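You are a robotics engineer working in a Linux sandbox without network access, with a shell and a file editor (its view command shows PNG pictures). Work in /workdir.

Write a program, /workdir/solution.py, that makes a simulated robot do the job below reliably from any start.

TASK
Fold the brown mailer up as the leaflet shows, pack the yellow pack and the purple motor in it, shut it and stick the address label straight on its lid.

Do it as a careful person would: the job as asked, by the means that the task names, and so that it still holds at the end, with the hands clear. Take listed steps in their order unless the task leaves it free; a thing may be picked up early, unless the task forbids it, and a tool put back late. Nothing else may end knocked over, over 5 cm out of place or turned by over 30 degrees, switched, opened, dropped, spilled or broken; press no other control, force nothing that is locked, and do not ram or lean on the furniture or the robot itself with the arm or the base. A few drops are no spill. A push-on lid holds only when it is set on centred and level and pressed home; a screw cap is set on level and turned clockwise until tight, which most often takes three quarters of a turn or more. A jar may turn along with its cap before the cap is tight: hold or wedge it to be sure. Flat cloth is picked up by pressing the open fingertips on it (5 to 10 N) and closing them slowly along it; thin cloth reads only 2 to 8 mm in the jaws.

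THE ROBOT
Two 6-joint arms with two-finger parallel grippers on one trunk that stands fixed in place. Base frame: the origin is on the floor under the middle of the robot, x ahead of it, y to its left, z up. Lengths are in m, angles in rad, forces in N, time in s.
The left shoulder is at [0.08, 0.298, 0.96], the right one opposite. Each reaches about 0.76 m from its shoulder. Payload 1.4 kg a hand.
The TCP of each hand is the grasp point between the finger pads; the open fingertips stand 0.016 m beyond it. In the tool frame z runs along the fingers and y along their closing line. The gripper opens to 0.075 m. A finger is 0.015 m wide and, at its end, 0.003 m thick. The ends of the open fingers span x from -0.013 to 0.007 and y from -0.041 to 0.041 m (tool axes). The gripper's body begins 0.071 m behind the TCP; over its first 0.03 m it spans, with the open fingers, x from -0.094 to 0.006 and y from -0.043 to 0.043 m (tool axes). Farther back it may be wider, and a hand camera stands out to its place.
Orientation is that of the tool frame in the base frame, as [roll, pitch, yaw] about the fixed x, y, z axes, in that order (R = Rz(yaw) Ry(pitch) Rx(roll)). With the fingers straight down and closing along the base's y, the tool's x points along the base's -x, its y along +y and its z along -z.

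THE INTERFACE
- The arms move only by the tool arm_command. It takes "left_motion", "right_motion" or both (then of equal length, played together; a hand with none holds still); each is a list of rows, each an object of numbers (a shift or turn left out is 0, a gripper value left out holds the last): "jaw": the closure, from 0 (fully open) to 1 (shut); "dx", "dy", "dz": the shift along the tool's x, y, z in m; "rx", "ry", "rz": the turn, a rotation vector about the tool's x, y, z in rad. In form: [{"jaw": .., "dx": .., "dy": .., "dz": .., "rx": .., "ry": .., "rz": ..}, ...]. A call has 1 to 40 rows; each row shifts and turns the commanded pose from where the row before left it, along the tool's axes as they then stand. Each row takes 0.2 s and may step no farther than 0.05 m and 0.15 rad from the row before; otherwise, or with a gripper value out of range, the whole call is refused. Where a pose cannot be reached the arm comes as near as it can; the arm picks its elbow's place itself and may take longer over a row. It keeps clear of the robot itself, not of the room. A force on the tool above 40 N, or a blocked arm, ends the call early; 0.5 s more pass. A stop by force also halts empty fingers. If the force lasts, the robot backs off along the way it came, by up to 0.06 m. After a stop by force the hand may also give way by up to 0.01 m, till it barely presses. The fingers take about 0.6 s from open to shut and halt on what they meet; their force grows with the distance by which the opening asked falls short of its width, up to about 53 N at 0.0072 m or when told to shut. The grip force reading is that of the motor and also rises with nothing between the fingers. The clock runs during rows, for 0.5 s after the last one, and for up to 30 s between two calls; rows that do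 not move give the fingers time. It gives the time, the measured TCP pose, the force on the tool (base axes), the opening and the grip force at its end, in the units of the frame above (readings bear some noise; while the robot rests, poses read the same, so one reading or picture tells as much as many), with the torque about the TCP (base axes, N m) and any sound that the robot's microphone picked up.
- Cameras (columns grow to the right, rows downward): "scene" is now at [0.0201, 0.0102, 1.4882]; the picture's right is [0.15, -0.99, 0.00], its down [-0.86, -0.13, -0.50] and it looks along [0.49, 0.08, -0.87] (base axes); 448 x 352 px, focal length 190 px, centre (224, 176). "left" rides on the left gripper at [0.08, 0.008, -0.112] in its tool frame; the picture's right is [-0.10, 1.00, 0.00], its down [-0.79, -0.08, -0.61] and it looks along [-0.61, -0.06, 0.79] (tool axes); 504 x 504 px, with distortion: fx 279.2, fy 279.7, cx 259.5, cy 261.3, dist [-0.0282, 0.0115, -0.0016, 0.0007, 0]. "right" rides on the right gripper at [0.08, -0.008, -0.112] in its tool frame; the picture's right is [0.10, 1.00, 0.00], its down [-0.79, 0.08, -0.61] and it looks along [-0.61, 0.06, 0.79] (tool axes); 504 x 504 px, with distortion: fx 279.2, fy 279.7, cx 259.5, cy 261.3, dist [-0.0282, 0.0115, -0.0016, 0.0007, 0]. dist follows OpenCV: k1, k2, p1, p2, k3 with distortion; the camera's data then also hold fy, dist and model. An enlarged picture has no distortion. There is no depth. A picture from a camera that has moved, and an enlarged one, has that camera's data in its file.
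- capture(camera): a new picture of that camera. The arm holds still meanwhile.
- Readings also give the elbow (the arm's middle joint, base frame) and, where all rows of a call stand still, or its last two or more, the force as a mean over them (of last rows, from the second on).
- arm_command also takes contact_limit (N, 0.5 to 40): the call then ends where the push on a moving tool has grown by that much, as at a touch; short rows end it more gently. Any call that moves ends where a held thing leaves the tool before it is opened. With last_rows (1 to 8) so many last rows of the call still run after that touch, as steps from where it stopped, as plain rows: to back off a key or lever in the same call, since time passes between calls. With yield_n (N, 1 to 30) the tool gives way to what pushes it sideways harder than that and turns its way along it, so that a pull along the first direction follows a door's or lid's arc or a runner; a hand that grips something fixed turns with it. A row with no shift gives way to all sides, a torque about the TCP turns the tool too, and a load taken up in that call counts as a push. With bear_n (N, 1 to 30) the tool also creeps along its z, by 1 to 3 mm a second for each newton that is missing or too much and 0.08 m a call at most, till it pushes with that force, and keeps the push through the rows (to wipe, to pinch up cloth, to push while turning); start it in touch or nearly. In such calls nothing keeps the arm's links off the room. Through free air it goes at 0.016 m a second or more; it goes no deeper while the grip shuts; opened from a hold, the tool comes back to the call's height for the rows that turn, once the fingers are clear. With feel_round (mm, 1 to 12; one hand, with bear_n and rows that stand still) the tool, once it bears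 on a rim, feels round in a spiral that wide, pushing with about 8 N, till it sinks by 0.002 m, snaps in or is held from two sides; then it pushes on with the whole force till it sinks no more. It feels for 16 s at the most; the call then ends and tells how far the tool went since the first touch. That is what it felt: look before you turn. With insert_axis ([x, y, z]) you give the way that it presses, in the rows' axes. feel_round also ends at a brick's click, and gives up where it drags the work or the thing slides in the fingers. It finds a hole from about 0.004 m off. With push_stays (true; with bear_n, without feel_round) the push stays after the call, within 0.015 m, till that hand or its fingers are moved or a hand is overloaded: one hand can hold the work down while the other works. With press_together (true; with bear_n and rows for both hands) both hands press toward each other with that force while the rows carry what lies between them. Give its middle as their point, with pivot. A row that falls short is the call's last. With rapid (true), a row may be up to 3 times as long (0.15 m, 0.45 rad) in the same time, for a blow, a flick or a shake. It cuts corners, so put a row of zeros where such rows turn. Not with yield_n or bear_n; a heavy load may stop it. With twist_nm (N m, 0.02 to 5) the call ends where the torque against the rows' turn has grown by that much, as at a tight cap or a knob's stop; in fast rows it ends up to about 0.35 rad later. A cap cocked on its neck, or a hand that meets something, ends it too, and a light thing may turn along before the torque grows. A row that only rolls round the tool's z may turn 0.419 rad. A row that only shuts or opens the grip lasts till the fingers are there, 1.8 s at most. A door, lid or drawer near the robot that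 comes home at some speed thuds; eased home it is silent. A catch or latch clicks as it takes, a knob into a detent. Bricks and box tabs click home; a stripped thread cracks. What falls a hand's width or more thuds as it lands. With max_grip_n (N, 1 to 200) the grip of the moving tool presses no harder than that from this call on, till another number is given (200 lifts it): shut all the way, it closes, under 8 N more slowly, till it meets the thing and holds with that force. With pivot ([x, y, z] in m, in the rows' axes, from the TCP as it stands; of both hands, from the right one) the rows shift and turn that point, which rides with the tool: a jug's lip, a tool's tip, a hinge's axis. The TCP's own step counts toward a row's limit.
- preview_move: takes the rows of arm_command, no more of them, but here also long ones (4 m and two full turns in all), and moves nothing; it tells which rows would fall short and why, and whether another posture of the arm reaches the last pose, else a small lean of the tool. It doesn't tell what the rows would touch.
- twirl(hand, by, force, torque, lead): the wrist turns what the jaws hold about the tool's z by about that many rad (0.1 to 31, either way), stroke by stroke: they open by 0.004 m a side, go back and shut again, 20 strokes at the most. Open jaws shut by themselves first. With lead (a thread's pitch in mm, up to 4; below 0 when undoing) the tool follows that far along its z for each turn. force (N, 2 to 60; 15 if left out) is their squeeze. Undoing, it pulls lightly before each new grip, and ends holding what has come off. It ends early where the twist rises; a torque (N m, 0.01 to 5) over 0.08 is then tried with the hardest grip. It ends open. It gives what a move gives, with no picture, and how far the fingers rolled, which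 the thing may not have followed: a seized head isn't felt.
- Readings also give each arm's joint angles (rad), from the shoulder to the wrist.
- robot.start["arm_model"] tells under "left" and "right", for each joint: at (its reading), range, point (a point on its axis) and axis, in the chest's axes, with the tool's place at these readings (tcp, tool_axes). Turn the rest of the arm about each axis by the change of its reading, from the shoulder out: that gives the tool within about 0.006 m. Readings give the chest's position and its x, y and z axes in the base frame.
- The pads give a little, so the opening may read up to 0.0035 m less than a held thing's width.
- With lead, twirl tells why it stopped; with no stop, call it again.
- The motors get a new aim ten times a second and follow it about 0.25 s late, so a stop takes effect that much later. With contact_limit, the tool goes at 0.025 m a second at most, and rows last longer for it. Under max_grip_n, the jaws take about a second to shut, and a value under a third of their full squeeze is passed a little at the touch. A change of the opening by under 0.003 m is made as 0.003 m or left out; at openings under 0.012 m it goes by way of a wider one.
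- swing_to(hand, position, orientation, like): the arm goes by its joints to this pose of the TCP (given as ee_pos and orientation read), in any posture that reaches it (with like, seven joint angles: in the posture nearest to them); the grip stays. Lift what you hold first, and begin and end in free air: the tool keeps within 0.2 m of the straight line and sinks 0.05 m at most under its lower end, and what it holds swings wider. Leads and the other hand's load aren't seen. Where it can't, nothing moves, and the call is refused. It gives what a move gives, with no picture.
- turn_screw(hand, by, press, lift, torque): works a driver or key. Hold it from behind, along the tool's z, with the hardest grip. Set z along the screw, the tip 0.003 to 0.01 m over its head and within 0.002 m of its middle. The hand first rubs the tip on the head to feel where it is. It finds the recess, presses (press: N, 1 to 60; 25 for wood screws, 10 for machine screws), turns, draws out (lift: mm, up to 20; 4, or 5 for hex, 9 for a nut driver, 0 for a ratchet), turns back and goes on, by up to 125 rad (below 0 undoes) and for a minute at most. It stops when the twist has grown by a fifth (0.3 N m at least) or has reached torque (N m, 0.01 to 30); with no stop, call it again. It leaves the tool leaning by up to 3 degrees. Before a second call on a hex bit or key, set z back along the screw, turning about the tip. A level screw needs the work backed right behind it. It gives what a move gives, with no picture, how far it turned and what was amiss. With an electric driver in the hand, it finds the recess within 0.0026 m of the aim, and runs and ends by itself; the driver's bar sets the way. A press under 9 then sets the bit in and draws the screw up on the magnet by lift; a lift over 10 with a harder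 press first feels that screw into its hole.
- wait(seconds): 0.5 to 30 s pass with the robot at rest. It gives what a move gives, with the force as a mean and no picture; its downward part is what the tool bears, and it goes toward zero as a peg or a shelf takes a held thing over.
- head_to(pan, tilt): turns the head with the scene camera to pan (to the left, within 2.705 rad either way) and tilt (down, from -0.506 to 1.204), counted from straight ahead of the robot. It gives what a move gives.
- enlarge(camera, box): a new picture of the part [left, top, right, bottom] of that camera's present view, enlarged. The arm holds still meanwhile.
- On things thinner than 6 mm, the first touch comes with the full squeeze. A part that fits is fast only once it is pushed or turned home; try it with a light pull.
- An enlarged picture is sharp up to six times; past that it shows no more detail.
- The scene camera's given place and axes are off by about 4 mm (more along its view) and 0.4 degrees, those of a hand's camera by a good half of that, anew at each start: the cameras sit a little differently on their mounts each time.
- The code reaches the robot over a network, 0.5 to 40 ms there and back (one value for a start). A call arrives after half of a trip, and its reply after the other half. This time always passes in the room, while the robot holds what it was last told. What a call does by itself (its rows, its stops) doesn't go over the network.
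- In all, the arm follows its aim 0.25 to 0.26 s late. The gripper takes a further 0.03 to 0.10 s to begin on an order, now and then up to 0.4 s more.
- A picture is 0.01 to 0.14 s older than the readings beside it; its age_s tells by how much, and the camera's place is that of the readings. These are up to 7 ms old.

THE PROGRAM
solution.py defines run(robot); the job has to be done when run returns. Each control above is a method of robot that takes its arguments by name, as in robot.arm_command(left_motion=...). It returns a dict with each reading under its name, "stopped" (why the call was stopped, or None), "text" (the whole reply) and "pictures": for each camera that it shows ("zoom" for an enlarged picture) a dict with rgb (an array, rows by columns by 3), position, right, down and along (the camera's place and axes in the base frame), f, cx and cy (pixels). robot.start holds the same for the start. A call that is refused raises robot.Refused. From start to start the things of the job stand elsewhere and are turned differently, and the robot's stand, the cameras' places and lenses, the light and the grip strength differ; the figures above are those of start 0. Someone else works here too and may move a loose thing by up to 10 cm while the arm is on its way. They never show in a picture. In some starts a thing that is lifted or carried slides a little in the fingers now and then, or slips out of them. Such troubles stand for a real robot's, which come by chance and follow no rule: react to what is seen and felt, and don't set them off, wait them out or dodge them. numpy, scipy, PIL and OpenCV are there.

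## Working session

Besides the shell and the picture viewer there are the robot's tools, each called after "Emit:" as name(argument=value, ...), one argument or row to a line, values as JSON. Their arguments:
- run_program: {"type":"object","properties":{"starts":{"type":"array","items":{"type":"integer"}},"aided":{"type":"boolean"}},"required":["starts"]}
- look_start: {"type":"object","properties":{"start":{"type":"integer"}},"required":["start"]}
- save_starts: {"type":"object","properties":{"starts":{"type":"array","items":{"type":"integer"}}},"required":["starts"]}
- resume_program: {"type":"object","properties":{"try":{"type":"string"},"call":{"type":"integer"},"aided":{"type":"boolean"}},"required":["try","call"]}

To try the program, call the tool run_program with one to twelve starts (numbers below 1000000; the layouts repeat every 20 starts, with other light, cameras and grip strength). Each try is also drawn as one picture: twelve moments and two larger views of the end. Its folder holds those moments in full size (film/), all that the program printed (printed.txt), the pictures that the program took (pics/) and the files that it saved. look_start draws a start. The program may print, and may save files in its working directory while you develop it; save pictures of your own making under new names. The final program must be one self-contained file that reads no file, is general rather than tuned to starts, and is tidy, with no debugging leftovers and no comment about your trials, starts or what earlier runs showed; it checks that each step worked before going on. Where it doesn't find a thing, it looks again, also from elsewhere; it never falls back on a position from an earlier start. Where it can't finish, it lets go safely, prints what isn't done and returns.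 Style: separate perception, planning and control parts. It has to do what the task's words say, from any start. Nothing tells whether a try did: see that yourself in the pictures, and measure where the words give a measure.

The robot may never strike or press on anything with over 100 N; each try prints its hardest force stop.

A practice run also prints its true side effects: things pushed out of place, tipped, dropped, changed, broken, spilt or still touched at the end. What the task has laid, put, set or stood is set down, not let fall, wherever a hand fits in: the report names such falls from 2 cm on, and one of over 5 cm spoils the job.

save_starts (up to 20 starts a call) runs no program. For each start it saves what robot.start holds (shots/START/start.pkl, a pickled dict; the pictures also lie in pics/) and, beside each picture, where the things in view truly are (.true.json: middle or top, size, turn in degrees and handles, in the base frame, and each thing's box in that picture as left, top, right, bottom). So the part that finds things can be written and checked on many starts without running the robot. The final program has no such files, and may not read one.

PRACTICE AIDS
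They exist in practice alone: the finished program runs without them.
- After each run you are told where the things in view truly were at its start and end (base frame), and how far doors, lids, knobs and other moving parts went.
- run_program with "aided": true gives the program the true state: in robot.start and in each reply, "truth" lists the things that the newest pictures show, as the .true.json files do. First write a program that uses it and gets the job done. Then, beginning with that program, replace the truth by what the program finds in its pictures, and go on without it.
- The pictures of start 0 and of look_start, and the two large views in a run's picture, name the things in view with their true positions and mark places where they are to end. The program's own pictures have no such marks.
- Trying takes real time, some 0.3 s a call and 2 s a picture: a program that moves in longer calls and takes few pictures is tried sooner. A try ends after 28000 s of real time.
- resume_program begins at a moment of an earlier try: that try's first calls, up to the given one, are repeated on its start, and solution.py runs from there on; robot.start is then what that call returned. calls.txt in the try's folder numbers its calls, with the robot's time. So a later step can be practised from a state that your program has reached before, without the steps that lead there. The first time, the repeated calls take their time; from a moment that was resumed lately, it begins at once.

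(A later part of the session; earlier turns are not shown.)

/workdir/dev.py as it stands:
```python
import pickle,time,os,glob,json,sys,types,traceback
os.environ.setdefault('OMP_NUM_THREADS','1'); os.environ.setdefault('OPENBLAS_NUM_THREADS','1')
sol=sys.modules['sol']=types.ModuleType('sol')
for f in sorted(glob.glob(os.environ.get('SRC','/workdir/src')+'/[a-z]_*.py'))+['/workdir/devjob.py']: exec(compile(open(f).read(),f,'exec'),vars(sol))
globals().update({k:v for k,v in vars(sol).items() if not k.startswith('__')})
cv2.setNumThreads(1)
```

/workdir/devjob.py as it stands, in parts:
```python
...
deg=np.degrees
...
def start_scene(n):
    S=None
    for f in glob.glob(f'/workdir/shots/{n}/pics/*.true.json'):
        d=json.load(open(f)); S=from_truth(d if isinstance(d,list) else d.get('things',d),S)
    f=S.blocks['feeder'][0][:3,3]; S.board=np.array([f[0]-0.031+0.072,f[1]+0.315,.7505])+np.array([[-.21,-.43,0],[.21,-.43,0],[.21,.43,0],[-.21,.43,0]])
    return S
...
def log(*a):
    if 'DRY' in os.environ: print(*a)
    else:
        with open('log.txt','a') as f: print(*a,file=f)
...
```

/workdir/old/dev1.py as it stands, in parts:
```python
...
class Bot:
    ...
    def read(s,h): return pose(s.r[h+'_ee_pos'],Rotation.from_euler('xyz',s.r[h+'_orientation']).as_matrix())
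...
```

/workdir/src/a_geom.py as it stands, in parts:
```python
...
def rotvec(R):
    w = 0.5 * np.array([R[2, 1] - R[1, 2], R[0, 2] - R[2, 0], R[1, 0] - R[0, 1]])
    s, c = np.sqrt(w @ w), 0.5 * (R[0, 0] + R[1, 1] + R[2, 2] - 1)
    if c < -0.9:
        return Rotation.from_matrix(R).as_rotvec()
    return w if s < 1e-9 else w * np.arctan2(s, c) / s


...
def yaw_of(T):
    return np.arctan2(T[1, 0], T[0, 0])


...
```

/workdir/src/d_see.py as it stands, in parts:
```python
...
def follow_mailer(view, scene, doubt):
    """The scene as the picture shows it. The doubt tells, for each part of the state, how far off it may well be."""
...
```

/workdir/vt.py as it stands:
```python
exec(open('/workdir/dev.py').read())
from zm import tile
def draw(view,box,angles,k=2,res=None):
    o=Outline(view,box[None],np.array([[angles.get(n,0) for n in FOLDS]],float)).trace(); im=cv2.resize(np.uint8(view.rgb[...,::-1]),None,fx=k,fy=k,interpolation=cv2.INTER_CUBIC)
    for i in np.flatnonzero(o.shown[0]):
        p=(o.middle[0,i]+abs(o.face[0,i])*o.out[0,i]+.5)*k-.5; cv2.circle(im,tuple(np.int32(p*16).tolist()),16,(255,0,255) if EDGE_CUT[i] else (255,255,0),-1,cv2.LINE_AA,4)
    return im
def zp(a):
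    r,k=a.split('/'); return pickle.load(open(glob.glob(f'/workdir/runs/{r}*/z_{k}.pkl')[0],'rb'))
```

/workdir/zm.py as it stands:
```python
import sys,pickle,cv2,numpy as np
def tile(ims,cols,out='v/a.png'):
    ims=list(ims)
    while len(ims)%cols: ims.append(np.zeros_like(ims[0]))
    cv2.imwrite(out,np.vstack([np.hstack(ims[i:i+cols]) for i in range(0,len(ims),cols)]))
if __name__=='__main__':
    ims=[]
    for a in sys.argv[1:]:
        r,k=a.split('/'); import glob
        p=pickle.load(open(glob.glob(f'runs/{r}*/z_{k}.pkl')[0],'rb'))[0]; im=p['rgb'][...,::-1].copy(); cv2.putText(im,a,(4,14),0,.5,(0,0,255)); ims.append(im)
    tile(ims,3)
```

```bash
cd /workdir
tail -n 12 runs/072_start6/log.txt; cat > /tmp/f.py <<'E'
exec(open('/workdir/dev.py').read())
np.set_printoptions(precision=1)
for d in sorted(glob.glob('runs/072_*'),key=lambda d:int(d.split('start')[1])):
    n=int(d.split('start')[1]); j=pickle.load(open(d+'/job.pkl','rb')); S=start_scene(n); W=S.box@inv(j.scene.box)
    print(n,(j.scene.box-S.box)[:3,3]*1e3,'%.1f'%deg(yaw_of(W)),deg(rotvec(j.eyes.mount[:3,:3])),{k:(np.round(((W@T)-S.blocks[k][0])[:2,3]*1e3).tolist(),round(deg(yaw_of(W@T@inv(S.blocks[k][0]))))) for k,(T,s) in j.scene.blocks.items()},np.ptp(j.scene.board,axis=0)[:2]*1e3)
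    for l in open(d+'/log.txt'):
        if l.startswith(HANDS): h=l.split()[0]; x=j.arms[h].errors; print('   ',h[0],deg(x[:6]),x[6:9]*1e3,deg(x[9:12]),x[12:15]*1e3,deg(x[15:]),'%.2f'%float(l.split()[-2]),(int(l.split()[-1])-18)//6)
        elif 'TEXT' in l or 'route' in l: print(l[:150].rstrip())
E
python3 /tmp/f.py
```

```text
Traceback (most recent call last):
  File "solution.py", line 8, in run
    for h in HANDS: j.calibrate(h); log(h,j.arms[h].errors,j.misfit[:-18].std(),len(j.misfit))
                    ~~~~~~~~~~~^^^
  File "/workdir/src/j_job.py", line 56, in calibrate
    self.hands.travel({hand: Way(arm.chain(q)[0])}, self.scene)
    ~~~~~~~~~~~~~~~~~^^^^^^^^^^^^^^^^^^^^^^^^^^^^^^^^^^^^^^^^^^
  File "/workdir/src/h_ctrl.py", line 145, in travel
    raise Trouble("no free route for the " + " and ".join(goals) + " hand")
sol.Trouble: no free route for the left hand

0 [ 0.3 -0.9  1.7] -0.3 [ 0.1 -0.   0. ] {'pack': ([-3.0, -6.0], -180), 'feeder': ([1.0, 1.0], 0)} [422.  852.8]
    l [-0.1 -0.1 -0.1  4.6  0.4  1.8] [17.8 -2.9 -4.4] [ 0.2 -0.8  0.2] [-2.   1.5  1. ] [ 0.1 -0.1 -0. ] 0.58 12
    r [ 0.1 -0.5 -0.5  2.9 -0.1  1.4] [12.1 -2.4 -4. ] [-0.2 -0.4  0.1] [1.3 1.  2.8] [0.  0.1 0. ] 2.05 12
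2 [4.  5.4 0.4] -0.2 [ 0.1  0.1 -0.1] {'motor': ([1.0, -1.0], -3), 'feeder': ([-1.0, -0.0], 0)} [415.7 850.1]
    l [-0.  -0.9  0.3 -1.7 -0.2  0.6] [-0.4  5.1  1. ] [0.2 0.1 0. ] [-3.8  2.   2.4] [-0.1  0.1 -0. ] 0.60 12
    r [ 0.1  0.3 -0.3 -3.5  0.5  0.7] [-9.6  4.3 -0.3] [-0.2 -1.1  0.1] [ 1.6 -1.   0.6] [0.2 0.1 0. ] 0.74 12
4 [-10.2  -8.2   3.2] 0.3 [ 0.1 -0.1  0. ] {'pack': ([-8.0, -2.0], 2), 'motor': ([-0.0, 0.0], 2), 'feeder': ([3.0, 2.0], 0)} [411.7 843.8]
    l [-0.1 -0.1 -0.1  3.9 -0.6 -0.6] [ 7.3 -8.4 -0.8] [ 0.2 -0.4  0.2] [-1.1 -1.1 -1.3] [-0.2  0.   0. ] 0.50 12
    r [ 0.1  0.  -0.1  0.8  0.9 -1.8] [-6.  -5.7  0.3] [-0.2 -0.9  0.2] [0.9 0.7 1.5] [ 0.2  0.1 -0. ] 0.56 12
5 [2.8 1.5 6.8] -0.9 [-0.3 -0.2  0.2] {'pack': ([-3.0, -4.0], -2), 'feeder': ([-4.0, 1.0], 0)} [423.4 853.5]
    l [-0.  -0.1  0.1 -3.2  2.3  1.2] [-10.1  -4.7   7.2] [-0.  -0.7  0. ] [ 0.8  0.6 -1.9] [-0.1  0.1 -0. ] 1.29 10
    r [-0.2  0.1 -0.1  5.3 -1.9 -2. ] [26.5 -0.6 -1.5] [-0.4 -1.4 -0.3] [-3.6  0.3  5.7] [-0.  -0.2 -0. ] 0.68 12
6 [-8.2  0.5 -0.7] 0.1 [ 0.3 -0.1  0.1] {'motor': ([3.0, -2.0], -1), 'feeder': ([-3.0, 2.0], 0)} [414.  847.8]
    raise Trouble("no free route for the " + " and ".join(goals) + " hand")
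sol.Trouble: no free route for the left hand
9 [-1.2  6.9  4.1] 0.4 [-0.3  0.2 -0.1] {'pack': ([-4.0, 0.0], 167), 'motor': ([-3.0, -1.0], -4), 'feeder': ([3.0, 4.0], 2)} [412.2 841.6]
    l [ 0.1 -0.6  0.1 -4.3  0.8  0. ] [-18.3   8.3   4.6] [-0.4 -0.4 -0.1] [-2.4  1.   2.2] [ 0.  0. -0.] 0.52 12
    r [-0.2  0.1  0.8 -5.8 -0.9  4.9] [-17.4   6.2   8.5] [-0.6 -0.8 -0.3] [ 2.8 -0.1 -2.4] [0.1 0.1 0. ] 1.04 9
10 [-0.3  6.8 10.3] 0.1 [-0.3  0.  -0. ] {'pack': ([-3.0, -4.0], -9), 'feeder': ([1.0, 1.0], 0)} [414.4 846.1]
    l [-0.   0.1 -0.2  2.7  0.9  0.2] [10.3  2.8  6. ] [ 0.2 -1.   0.1] [-0.9  0.3 -4.5] [ 0.  0. -0.] 0.68 12
    r [-0.2 -0.3  0.5  3.  -1.  -1.6] [15.5  8.7  6.8] [-0.4 -0.9 -0.3] [ 0.3  1.4 -0.9] [-0.  -0.2 -0. ] 0.63 12
12 [-2.3 -0.5  4. ] 0.0 [-0.1 -0.1  0.1] {'motor': ([3.0, -4.0], -3), 'feeder': ([-0.0, 2.0], -2)} [421.7 847.9]
    l [-0.1 -0.2 -0.1  0.2 -1.   2.3] [0.4 2.9 0.8] [ 0.1 -0.7  0.1] [-3.8 -1.8  3.3] [-0.2  0.1 -0. ] 0.53 12
    r [ 0.1 -0.2 -0.2 -1.6  0.4 -4.9] [-9.9  2.2  0.5] [-0.3 -1.1  0.1] [-3.5  3.3  0.1] [-0.   0.1 -0. ] 0.64 12
14 [ 7.3 -0.4 -0.8] -0.5 [-0.3 -0.1  0.1] {'pack': ([6.0, 1.0], -1), 'feeder': ([-4.0, 1.0], -1)} [417.9 849.3]
    l [ 0.3 -0.5  0.1  1.3  3.6  1.4] [11.9 -3.8 -1.3] [ 0.  -0.3 -0.5] [-3.2 -1.4  5.4] [-0.  -0.1  0. ] 0.72 12
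    r [0.2 0.  0.2 1.2 1.  2. ] [14.6 -1.4 -3.5] [-0.1 -1.   0.3] [1.5 1.  1.4] [-0. -0.  0.] 0.48 12
16 [-3.7 -1.3 10.5] -0.5 [ 0.1 -0.   0. ] {'feeder': ([-2.0, 1.0], -2)} [410.6 842.7]
    l [ 0.2 -0.6 -0.2  2.9  1.8  0.2] [ 7.6 -4.   5.3] [-0.1 -0.3 -0.3] [-1.8 -0.1  0.4] [ 0.1  0.1 -0. ] 2.64 12
    r [ 0.1 -0.2 -0.3 -0.3  0.4 -0.8] [-5.3  1.3  7.2] [-0.4 -0.9  0.1] [-1.4  0.9 -0.4] [ 0.1 -0.  -0. ] 0.77 12
17 [-8.9 -8.7  3. ] 0.3 [ 0.2 -0.   0. ] {'feeder': ([-0.0, 3.0], 1)} [410.8 844.1]
    l [ 0.3 -0.6  0.5 -6.9 -0.1 -0.8] [-28.9  -4.4   6.4] [ 0.5 -0.3 -0.6] [-2.6  2.   2.3] [-0.1 -0.1 -0. ] 1.85 11
    r [-0.2 -0.2  0.1  0.3 -1.9  3.5] [ -6.4 -11.2   1.1] [-0.4 -0.9 -0.4] [ 1.5 -1.  -0.5] [-0.2 -0.   0. ] 0.53 11
19 [-4.4  2.1  2.9] 0.1 [-0.1 -0.1  0.1] {'feeder': ([-1.0, -0.0], 0)} [418.2 851.9]
    l [ 0.1  0.   0.3 -1.8  0.2 -0.9] [-6.6  2.9  2.2] [ 0.1 -1.  -0.2] [-1.7  0.3  1.9] [-0.1  0.1  0. ] 0.60 12
    r [ 0.  -0.2  0.2  3.7  2.4 -0.4] [11.8  8.4 -1. ] [ 0.1 -0.7  0. ] [ 1.2 -1.4  2.4] [-0.1 -0.   0. ] 0.61 12
```

```bash
cd /workdir && wc -l src/*.py dev.py devjob.py solution.py && cat solution.py dev.py devjob.py
```

```text
   132 src/a_geom.py
   107 src/b_arm.py
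    63 src/c_box.py
   340 src/d_see.py
   162 src/e_clear.py
   189 src/f_plan.py
    81 src/g_moves.py
   202 src/h_ctrl.py
   618 src/i_steps.py
    68 src/j_job.py
     6 dev.py
    73 devjob.py
    10 solution.py
  2051 total
exec(open('/workdir/dev.py').read())
def run(robot):
    j=Job(robot); j.views=12
    try:
        j.hands.travel({h:j.aside(h) for h in HANDS},j.scene)
        j.survey()
        for n,(T,s) in j.scene.blocks.items(): j.eyes.zoom(T[None,:3,3],0.09)
        for h in HANDS: j.calibrate(h); log(h,j.arms[h].errors,j.misfit[:-18].std(),len(j.misfit))
    except Exception: log(traceback.format_exc()); print('EXC')
    pickle.dump(j,open('job.pkl','wb'))
import pickle,time,os,glob,json,sys,types,traceback
os.environ.setdefault('OMP_NUM_THREADS','1'); os.environ.setdefault('OPENBLAS_NUM_THREADS','1')
sol=sys.modules['sol']=types.ModuleType('sol')
for f in sorted(glob.glob(os.environ.get('SRC','/workdir/src')+'/[a-z]_*.py'))+['/workdir/devjob.py']: exec(compile(open(f).read(),f,'exec'),vars(sol))
globals().update({k:v for k,v in vars(sol).items() if not k.startswith('__')})
cv2.setNumThreads(1)
import pickle,time,os,glob,json,sys,traceback
np.set_printoptions(precision=4,suppress=True,linewidth=200)
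deg=np.degrees
def cached_arms(n):
    st=pickle.load(open(f'/workdir/shots/{n}/start.pkl','rb')); A={h:Arm(st,h) for h in HANDS}
    return st,A
def from_truth(truth,S=None):
    S=Scene(np.eye(4),{},{},0.7505) if S is None else S.but()
    for t in truth or []:
        nm=t['name']
        if nm=='brown mailer': S.box=pose([t['centre'][0],t['centre'][1],0.7505],rot(Z*rad(t['yaw']))); S.tilt=t['tilt']; S.z=t['centre'][2]; S.box=pose(t['centre'],S.box[:3,:3]@rot(-X*rad(t['tilt']))) if t['tilt']>1 else S.box
        elif nm in('yellow pack','purple motor'): S.blocks[nm.split()[1]]=(pose(t['centre'],rot(Z*rad(t['yaw']))),np.array(t['size']))
        elif nm=='address label' and 'feeder' not in S.blocks: S.blocks['feeder']=(pose([t['centre'][0]+0.031,t['centre'][1],0.787],rot(-Z*np.pi/2)),SIZES['feeder'])
        elif 'now' in t and nm.startswith('brown mailer'):
            w=nm.split()[2:]; sd={'left':'L','right':'R'}.get(w[0],''); n=' '.join(w[1:] if sd else w)
            S.angles[{'front wall':'front','back wall':'back','tuck flap':'tuck','outer wall':'outer','wall top':'top','inner wall':'inner','lid wing':'wing'}.get(n,n).replace(' ','_')+sd]=t['now']
    T={t['name'][13:]:t for t in truth or [] if 'pivot' in t and t['name'].startswith('brown mailer')}; B=inv(S.box)
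    def axis_angle(part):
        for sd,sg in (('left',1),('right',-1)):
            if sd+' '+part in T: a=sg*B[:3,:3]@T[sd+' '+part]['axis']; return a
    a=axis_angle('back ear')
    if 'back wall' not in T and a is not None: S.angles['back']=deg(np.arctan2(a[2],a[1]))
    a=axis_angle('front ear')
    if 'front wall' not in T and a is not None: S.angles['front']=deg(np.arctan2(-a[2],a[1]))
    a=axis_angle('lid wing')
    if 'lid' not in T and a is not None: S.angles['lid']=(deg(np.arctan2(a[2],a[1]))-S.angles['back']+90)%360-90
    for sd,sg in (('left',-1),('right',1)):
        tag=sd[0].upper()
        if sd+' outer wall' not in T and sd+' wall top' in T: p=apply(B,T[sd+' wall top']['pivot']); S.angles['outer'+tag]=deg(np.arctan2(p[2],sg*p[0]-0.083))
    return S
def true_state(truth):
    """state vector with nan for what the truth leaves out"""
    S=from_truth(truth,Scene(np.eye(4)*np.nan,dict.fromkeys(HINGES,np.nan),{},0.7505))
    w=[t for t in truth if 'lid wing' in t['name']]
    if w and np.isnan(S.angles['back']):
        B=inv(S.box); a=B[:3,:3]@w[0]['axis']*(1 if 'left' in w[0]['name'] else -1); p=apply(B,w[0]['pivot'])-BACK_CREASE-0.0497*unit(a); tot=deg(np.arctan2(a[2],a[1]))%360
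        b=deg(np.arctan2(p[2],p[1])); tot-=360*(tot>300)
        if abs(b-tot)<4: p=apply(B,w[0]['pivot'])-BACK_CREASE; b=tot=deg(np.arctan2(p[2],p[1]))
        S.angles.update(back=b,lid=tot-b)
    return state_of(S)
def start_scene(n):
    S=None
    for f in glob.glob(f'/workdir/shots/{n}/pics/*.true.json'):
        d=json.load(open(f)); S=from_truth(d if isinstance(d,list) else d.get('things',d),S)
    f=S.blocks['feeder'][0][:3,3]; S.board=np.array([f[0]-0.031+0.072,f[1]+0.315,.7505])+np.array([[-.21,-.43,0],[.21,-.43,0],[.21,.43,0],[-.21,.43,0]])
    return S
def fmt(d): return ' '.join('%s=%.3g'%kv for kv in d.items())
def log(*a):
    if 'DRY' in os.environ: print(*a)
    else:
        with open('log.txt','a') as f: print(*a,file=f)
_Hands=Hands
class Hands(_Hands):
    n=0; truth=None
    def call(s,c,**a):
        r=_Hands.call(s,c,**a); s.n+=1; s.truth=r.get('truth',s.truth)
        odd=[l for l in r['text'].split('\n') if l and not l.startswith(('t:','left_','right_','chest','head','truth','left joints allow','right joints allow'))]
        if odd and c in('arm_command','wait'): log('   TEXT',s.n,c,str(odd)[:250])
        if c in('enlarge','capture') and 'DRY' not in os.environ:
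            p=dict(next(iter(r['pictures'].values()))); p['rgb']=cv2.imencode('.png',p['rgb'])[1]
            pickle.dump((p,{k:v for k,v in s.reading.items() if k not in('pictures','truth')},s.truth,a),open('p_%03d.pkl'%s.n,'wb'))
        return r
    def __getstate__(s): return {**{k:v for k,v in vars(s).items() if k!='robot'},'reading':{k:v for k,v in s.reading.items() if k!='pictures'}}
def load_pic(f):
    p,reading,truth,a=pickle.load(open(f,'rb')); p['rgb']=cv2.imdecode(p['rgb'],1); return p,reading,truth,a
Eyes.__getstate__=lambda s:{**vars(s),'whole':slim(s.whole)}
def slim(v):
    w=View.__new__(View); vars(w).update({k:x for k,x in vars(v).items() if np.size(x)<100}); return w
_route=route
def route(*a,**k):
    t=time.process_time(); r=_route(*a,**k)
    if time.process_time()-t>1 or r is None: log('   route',a[0].hand,r and len(r),'%.1fs'%(time.process_time()-t))
    return r
```

```bash
cd /workdir && cat src/a_geom.py src/b_arm.py src/c_box.py
```

```text
import re

import cv2
import numpy as np
from scipy.ndimage import map_coordinates
from scipy.optimize import least_squares
from scipy.sparse.csgraph import dijkstra
from scipy.spatial.distance import cdist
from scipy.spatial.transform import Rotation

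HANDS = ("left", "right")
X, Y, Z = np.eye(3)
rad = np.radians


class Trouble(Exception):
    """A step did not go as planned."""


# ======================================================================================
# Geometry
# ======================================================================================
def other_than(hand):
    return HANDS[hand == "left"]


def unit(v):
    v = np.asarray(v, float)
    return v / np.linalg.norm(v)


def cross(a, b):
    return np.array([a[1] * b[2] - a[2] * b[1], a[2] * b[0] - a[0] * b[2], a[0] * b[1] - a[1] * b[0]])


def rot(turn):
    """Rotation matrix of a rotation vector, or of a stack of them."""
    turn = np.asarray(turn, float)
    return cv2.Rodrigues(turn)[0] if turn.ndim == 1 else Rotation.from_rotvec(turn).as_matrix()


def rotvec(R):
    w = 0.5 * np.array([R[2, 1] - R[1, 2], R[0, 2] - R[2, 0], R[1, 0] - R[0, 1]])
    s, c = np.sqrt(w @ w), 0.5 * (R[0, 0] + R[1, 1] + R[2, 2] - 1)
    if c < -0.9:
        return Rotation.from_matrix(R).as_rotvec()
    return w if s < 1e-9 else w * np.arctan2(s, c) / s


def dot(a, b):
    return (a * b).sum(-1)


def vec(x, y, z):
    return np.stack(np.broadcast_arrays(x, y, z), -1).astype(float)


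def turned(R, v):
    return (R @ np.asarray(v, float)[..., None])[..., 0]


def pose(p=(0, 0, 0), R=np.eye(3)):
    """A 4 x 4 pose, or a stack of them."""
    T = np.zeros(np.broadcast_shapes(np.shape(p)[:-1], np.shape(R)[:-2]) + (4, 4))
    T[..., :3, :3], T[..., :3, 3], T[..., 3, 3] = R, p, 1
    return T


def twist(x):
    """Pose of a shift followed by a rotation vector."""
    return pose(x[..., :3], rot(x[..., 3:6]))


def inv(T):
    R = np.swapaxes(T[..., :3, :3], -1, -2)
    return pose(-turned(R, T[..., :3, 3]), R)


def apply(T, P):
    """Points carried by a pose; a stack of poses gives a stack of point sets."""
    P = np.asarray(P, float)
    if P.ndim == 1:
        return T[..., :3, :3] @ P + T[..., :3, 3]
    return P @ np.swapaxes(T[..., :3, :3], -1, -2) + T[..., None, :3, 3]


def turn_about(point, turn):
    R = rot(turn)
    return pose(point - turned(R, point), R)


def shifted(T, d):
    return pose(T[..., :3, 3] + d, T[..., :3, :3])


def blend(A, B, s, point=(0, 0, 0)):
    """The pose a share s of the way from A to B, with the given tool point going straight."""
    R = A[:3, :3] @ rot(s * rotvec(A[:3, :3].T @ B[:3, :3]))
    return pose((1 - s) * apply(A, point) + s * apply(B, point) - R @ point, R)


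def axes(z, x=None, y=None):
    """Tool axes with the fingers along z and the tool's x (or y) as near as can be to the given way."""
    z = unit(z)
    x = cross(y, z) if x is None else np.asarray(x, float)
    x = unit(x - z * (x @ z))
    return np.column_stack([x, cross(z, x), z])


def wrap(a):
    return (a + np.pi) % (2 * np.pi) - np.pi


def yaw_of(T):
    return np.arctan2(T[1, 0], T[0, 0])


def sin(degrees):
    return np.sin(rad(degrees))


def cos(degrees):
    return np.cos(rad(degrees))


def aim(heading, tilt, roll):
    """Tool axes, fingers down: the tool's x toward `roll`, then the tips swung toward `heading` (degrees)."""
    upright = np.stack([vec(cos(roll), sin(roll), 0), vec(sin(roll), -cos(roll), 0), vec(0, 0, -1 + 0 * roll)], -1)
    return rot(vec(sin(heading) * rad(tilt), -cos(heading) * rad(tilt), 0)) @ upright


DOWN = aim(0, 0, 180)


# ======================================================================================
# Arm model
# ======================================================================================
JOINTS = [0, 1, 3, 4, 5, 6]
SHOULDER_OUT, UPPER_ARM, FOREARM, FOREARM_BEND, WRIST = 0.02, 0.264, 0.2522, 0.2402, 0.074
TCP_FROM_WRIST = np.array([0.044, 0, 0.1663])
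LINK_MASS = np.array([0, 1.4, 1.0, 0.45, 0.4, 0.75])
JOINT_FLEX = rad([0, 0.05, 0.06, 0.4, 0.6, 0.3])      # rad per N m, beyond the encoders
JOINT_STIFFNESS = np.array([80.0, 80.0, 80.0, 10.0, 10.0, 10.0])
USUAL_ERRORS = np.repeat([0.008, 0.06, 0.01, 0.01, 0.003, 0.004], 3)


class Arm:
    """Kinematics of one arm: as its motors read it, and as it truly stands after calibration.

    All methods take one pose or set of joint angles, or a stack of them."""

    def __init__(self, start, hand):
        model = start["arm_model"][hand]
        self.hand, self.side = hand, 1.0 if hand == "left" else -1.0
        self.range = np.array(model["range"])[JOINTS]
        self.base = np.r_[model["point"][0][:2], model["point"][1][2]] + start["chest position"]
        self.set_errors(np.zeros(18))

    def set_errors(self, x):
        """x: six joint offsets, the twist of the arm's foot and that of its camera on the mount."""
        self.errors = np.array(x)
        foot = pose(self.base - 0.041 * Z)
        self.offset, self.foot, self.mount = self.errors[:6], foot @ twist(x[6:12]) @ inv(foot), twist(x[12:18])

    def calibrate(self, q, seen):
        """Finds the errors from readings of the joints and the poses at which the camera saw the tool then."""
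        def misfit(x):
            self.set_errors(x * USUAL_ERRORS)
            off = inv(np.array(seen)) @ self.true_pose(np.array(q)) @ self.mount
            return np.r_[off[:, :3, 3].ravel() / 0.001, Rotation.from_matrix(off[:, :3, :3]).as_rotvec().ravel() / 0.006, x]
        return misfit(least_squares(misfit, self.errors / USUAL_ERRORS, loss="soft_l1").x)

    def chain(self, q):
        """Tool pose, joint points and joint axes at these joint angles."""
        q, s = np.moveaxis(np.asarray(q, float), -1, 0)[..., None], self.side
        out = np.cos(q[0]) * X - s * np.sin(q[0]) * Y
        across = np.cross(Z, out)
        along = lambda pitch: np.sin(pitch) * out + np.cos(pitch) * Z
        shoulder = self.base + SHOULDER_OUT * out
        elbow = shoulder + UPPER_ARM * along(q[1])
        knuckle = elbow + FOREARM * along(q[1] + q[2] - FOREARM_BEND)
        ahead, below = along(q[1] + q[2] + q[3]), along(q[1] + q[2] + q[3] + np.pi / 2)
        wrist = knuckle + WRIST * ahead
        z = np.sin(q[4]) * ahead - s * np.cos(q[4]) * across
        x = np.cos(q[5]) * below - s * np.sin(q[5]) * np.cross(z, below)
        R = np.stack([x, np.cross(z, x), z], -1)
        points = np.stack([self.base + 0 * out, shoulder, elbow, knuckle, wrist, wrist], -2)
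        spins = np.stack([0 * out - s * Z, across, across, across, -s * below, -s * z], -2)
        return pose(wrist + R @ TCP_FROM_WRIST, R), points, spins

    def solve(self, T):
        """Joint angles of the bare chain for a pose; out of reach, the elbow's lies under its range."""
        s, x, z = self.side, T[..., :3, 0], T[..., :3, 2]
        wrist = T[..., :3, 3] - T[..., :3, :3] @ TCP_FROM_WRIST - self.base
        yaw = np.arctan2(wrist[..., 1], wrist[..., 0])
        out = np.cos(yaw)[..., None] * X + np.sin(yaw)[..., None] * Y
        pitch = np.arctan2(-z[..., 2], dot(z, out)) + np.pi / 2
        pitch = np.where(pitch < 0, pitch + 2 * np.pi, pitch)
        below = np.cos(pitch)[..., None] * out - np.sin(pitch)[..., None] * Z
        r, h = dot(wrist, out) - SHOULDER_OUT - WRIST * np.sin(pitch), wrist[..., 2] - WRIST * np.cos(pitch)
        c = (r * r + h * h - UPPER_ARM ** 2 - FOREARM ** 2) / (2 * UPPER_ARM * FOREARM)
        bend = np.arccos(np.clip(c, -1, 1))
        q1 = np.arctan2(r, h) - np.arctan2(FOREARM * np.sin(bend), UPPER_ARM + FOREARM * np.cos(bend))
        q2 = bend + FOREARM_BEND - np.maximum(c - 1, 0) * 10
        return np.stack([-s * yaw, q1, q2, pitch - q1 - q2, np.arccos(np.clip(-s * dot(z, np.cross(Z, out)), -1, 1)),
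                         np.arctan2(-s * dot(x, np.cross(z, below)), dot(x, below))], -1)

    def sag(self, q):
        """How far the links' weight bends each joint beyond its reading."""
        T, P, A = self.chain(q)
        com = np.concatenate([P[..., :1, :], (P[..., 1:5, :] + P[..., 2:, :]) / 2,
                              (T @ [-0.044, 0, -0.09, 1])[..., None, :3]], -2)
        beyond = np.triu(np.ones((6, 6))) * LINK_MASS
        lever = beyond @ com - beyond.sum(1)[:, None] * P
        return JOINT_FLEX * 9.81 * (A[..., 1] * lever[..., 0] - A[..., 0] * lever[..., 1])

    def true_pose(self, q):
        return self.foot @ self.chain(q + self.offset + self.sag(q))[0]

    def joints_for(self, T):
        """Motor readings at which the tool truly stands at T."""
        q = self.solve(inv(self.foot) @ T) - self.offset
        return q - self.sag(q - self.sag(q))

    def slack(self, q):
        """How far, in rad, these joint angles lie inside the range in which the arm works well."""
        low = np.maximum(self.range[:, 0], [-2, -0.15, 0.55, -2, 0.3, -3])
        high = np.minimum(self.range[:, 1], [2, 2, 2.8, 2, np.pi - 0.3, 3])
        return np.minimum(q - low, high - q).min(-1)

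    def torques(self, q, force, point):
        """Joint torques with which the tool pushes with this force at a tool point."""
        T, P, A = self.chain(q + self.offset)
        reach = (turned(T[..., :3, :3], point) + T[..., :3, 3])[..., None, :] - P
        return turned(np.cross(A, reach), force)

    def lead(self, q, force, point):
        """How far the motors' aim must lead for such a push."""
        return self.torques(q, force, point) * (1 / JOINT_STIFFNESS + JOINT_FLEX)


# ======================================================================================
# The mailer: its panels, in the frame of its base (x to the right, y to the lid, z up)
# ======================================================================================
CARD = 0.003
BACK_CREASE = np.array([0, 0.0515, 0])
HINGES = {"base": None, "front": ("base", (0, -0.0515, 0), -X), "back": ("base", (0, 0.0515, 0), X),
          "lid": ("back", (0, 0.1165, 0), X), "tuck": ("lid", (0, 0.216, 0), X)}


def both_halves(half):
    return np.array(half + [(-u, v) for u, v in half[::-1]])


OUTLINES = {"base": both_halves([(0.083, -0.0515), (0.083, 0.0515)]),
            "front": both_halves([(0.080, -0.1165), (0.080, -0.0515)]),
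            "back": both_halves([(0.080, 0.0515), (0.080, 0.1165)]),
            "lid": both_halves([(0.0724, 0.1165), (0.0724, 0.216)]),
            "tuck": both_halves([(0.068, 0.216), (0.067, 0.255), (0.062, 0.269), (0.050, 0.275)])}
EAR = np.array([(0.080, 0.0545), (0.1272, 0.0545), (0.1272, 0.099), (0.103, 0.1135), (0.080, 0.1135)])
for side, tag in ((-1, "L"), (1, "R")):
    for name, parent, crease, outline in (
            ("front_ear", "front", 0.080, EAR * (1, -1)), ("back_ear", "back", 0.080, EAR),
            ("outer", "base", 0.083, [(0.083, -0.053), (0.148, -0.053), (0.148, 0.053), (0.083, 0.053)]),
            ("top", "outer" + tag, 0.148, [(0.148, -0.049), (0.155, -0.049), (0.155, 0.049), (0.148, 0.049)]),
            ("inner", "top" + tag, 0.155, [(0.155, -0.049), (0.2182, -0.0455), (0.2182, 0.0455), (0.155, 0.049)]),
            ("wing", "lid", 0.0724, [(0.0724, 0.118), (0.095, 0.124), (0.115, 0.140), (0.128, 0.162), (0.128, 0.19),
                                     (0.0724, 0.209)])):
        HINGES[name + tag] = (parent, (side * crease, 0, 0), -side * Y)
        OUTLINES[name + tag] = np.array(outline) * (side, 1)


def fold(name, angle):
    _, point, axis = HINGES[name]
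    return turn_about(np.array(point), np.multiply.outer(rad(angle), axis))


def panel_pose(name, angles):
    """Carries points of the flat blank to where they lie on this panel at these fold angles (degrees)."""
    if name == "base":
        return np.eye(4)
    return panel_pose(HINGES[name][0], angles) @ fold(name, angles[name])


def beyond(outline, P):
    """How far points lie outside a convex outline; inside it, less than zero."""
    edge = np.roll(outline, -1, 0) - outline
    normal = np.c_[edge[:, 1], -edge[:, 0]] / np.linalg.norm(edge, axis=1)[:, None]
    normal *= np.sign(dot(normal, outline - outline.mean(0)))[:, None]
    return (P[..., :2] @ normal.T - dot(normal, outline)).max(-1)


def spread_over(outline, gap=0.009):
    """Points along the rim of a panel and over its face."""
    rim = [np.linspace(a, b, int(np.linalg.norm(b - a) / gap) + 1, endpoint=False)
           for a, b in zip(outline, np.roll(outline, -1, 0))]
    grid = np.stack(np.meshgrid(*[np.arange(a, b, 1.6 * gap) for a, b in zip(outline.min(0), outline.max(0))]), -1)
    P = np.vstack(rim + [grid[beyond(outline, grid) < -0.006]])
    return np.c_[P, np.zeros(len(P))]


PANEL_POINTS = {name: spread_over(outline) for name, outline in OUTLINES.items()}
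```

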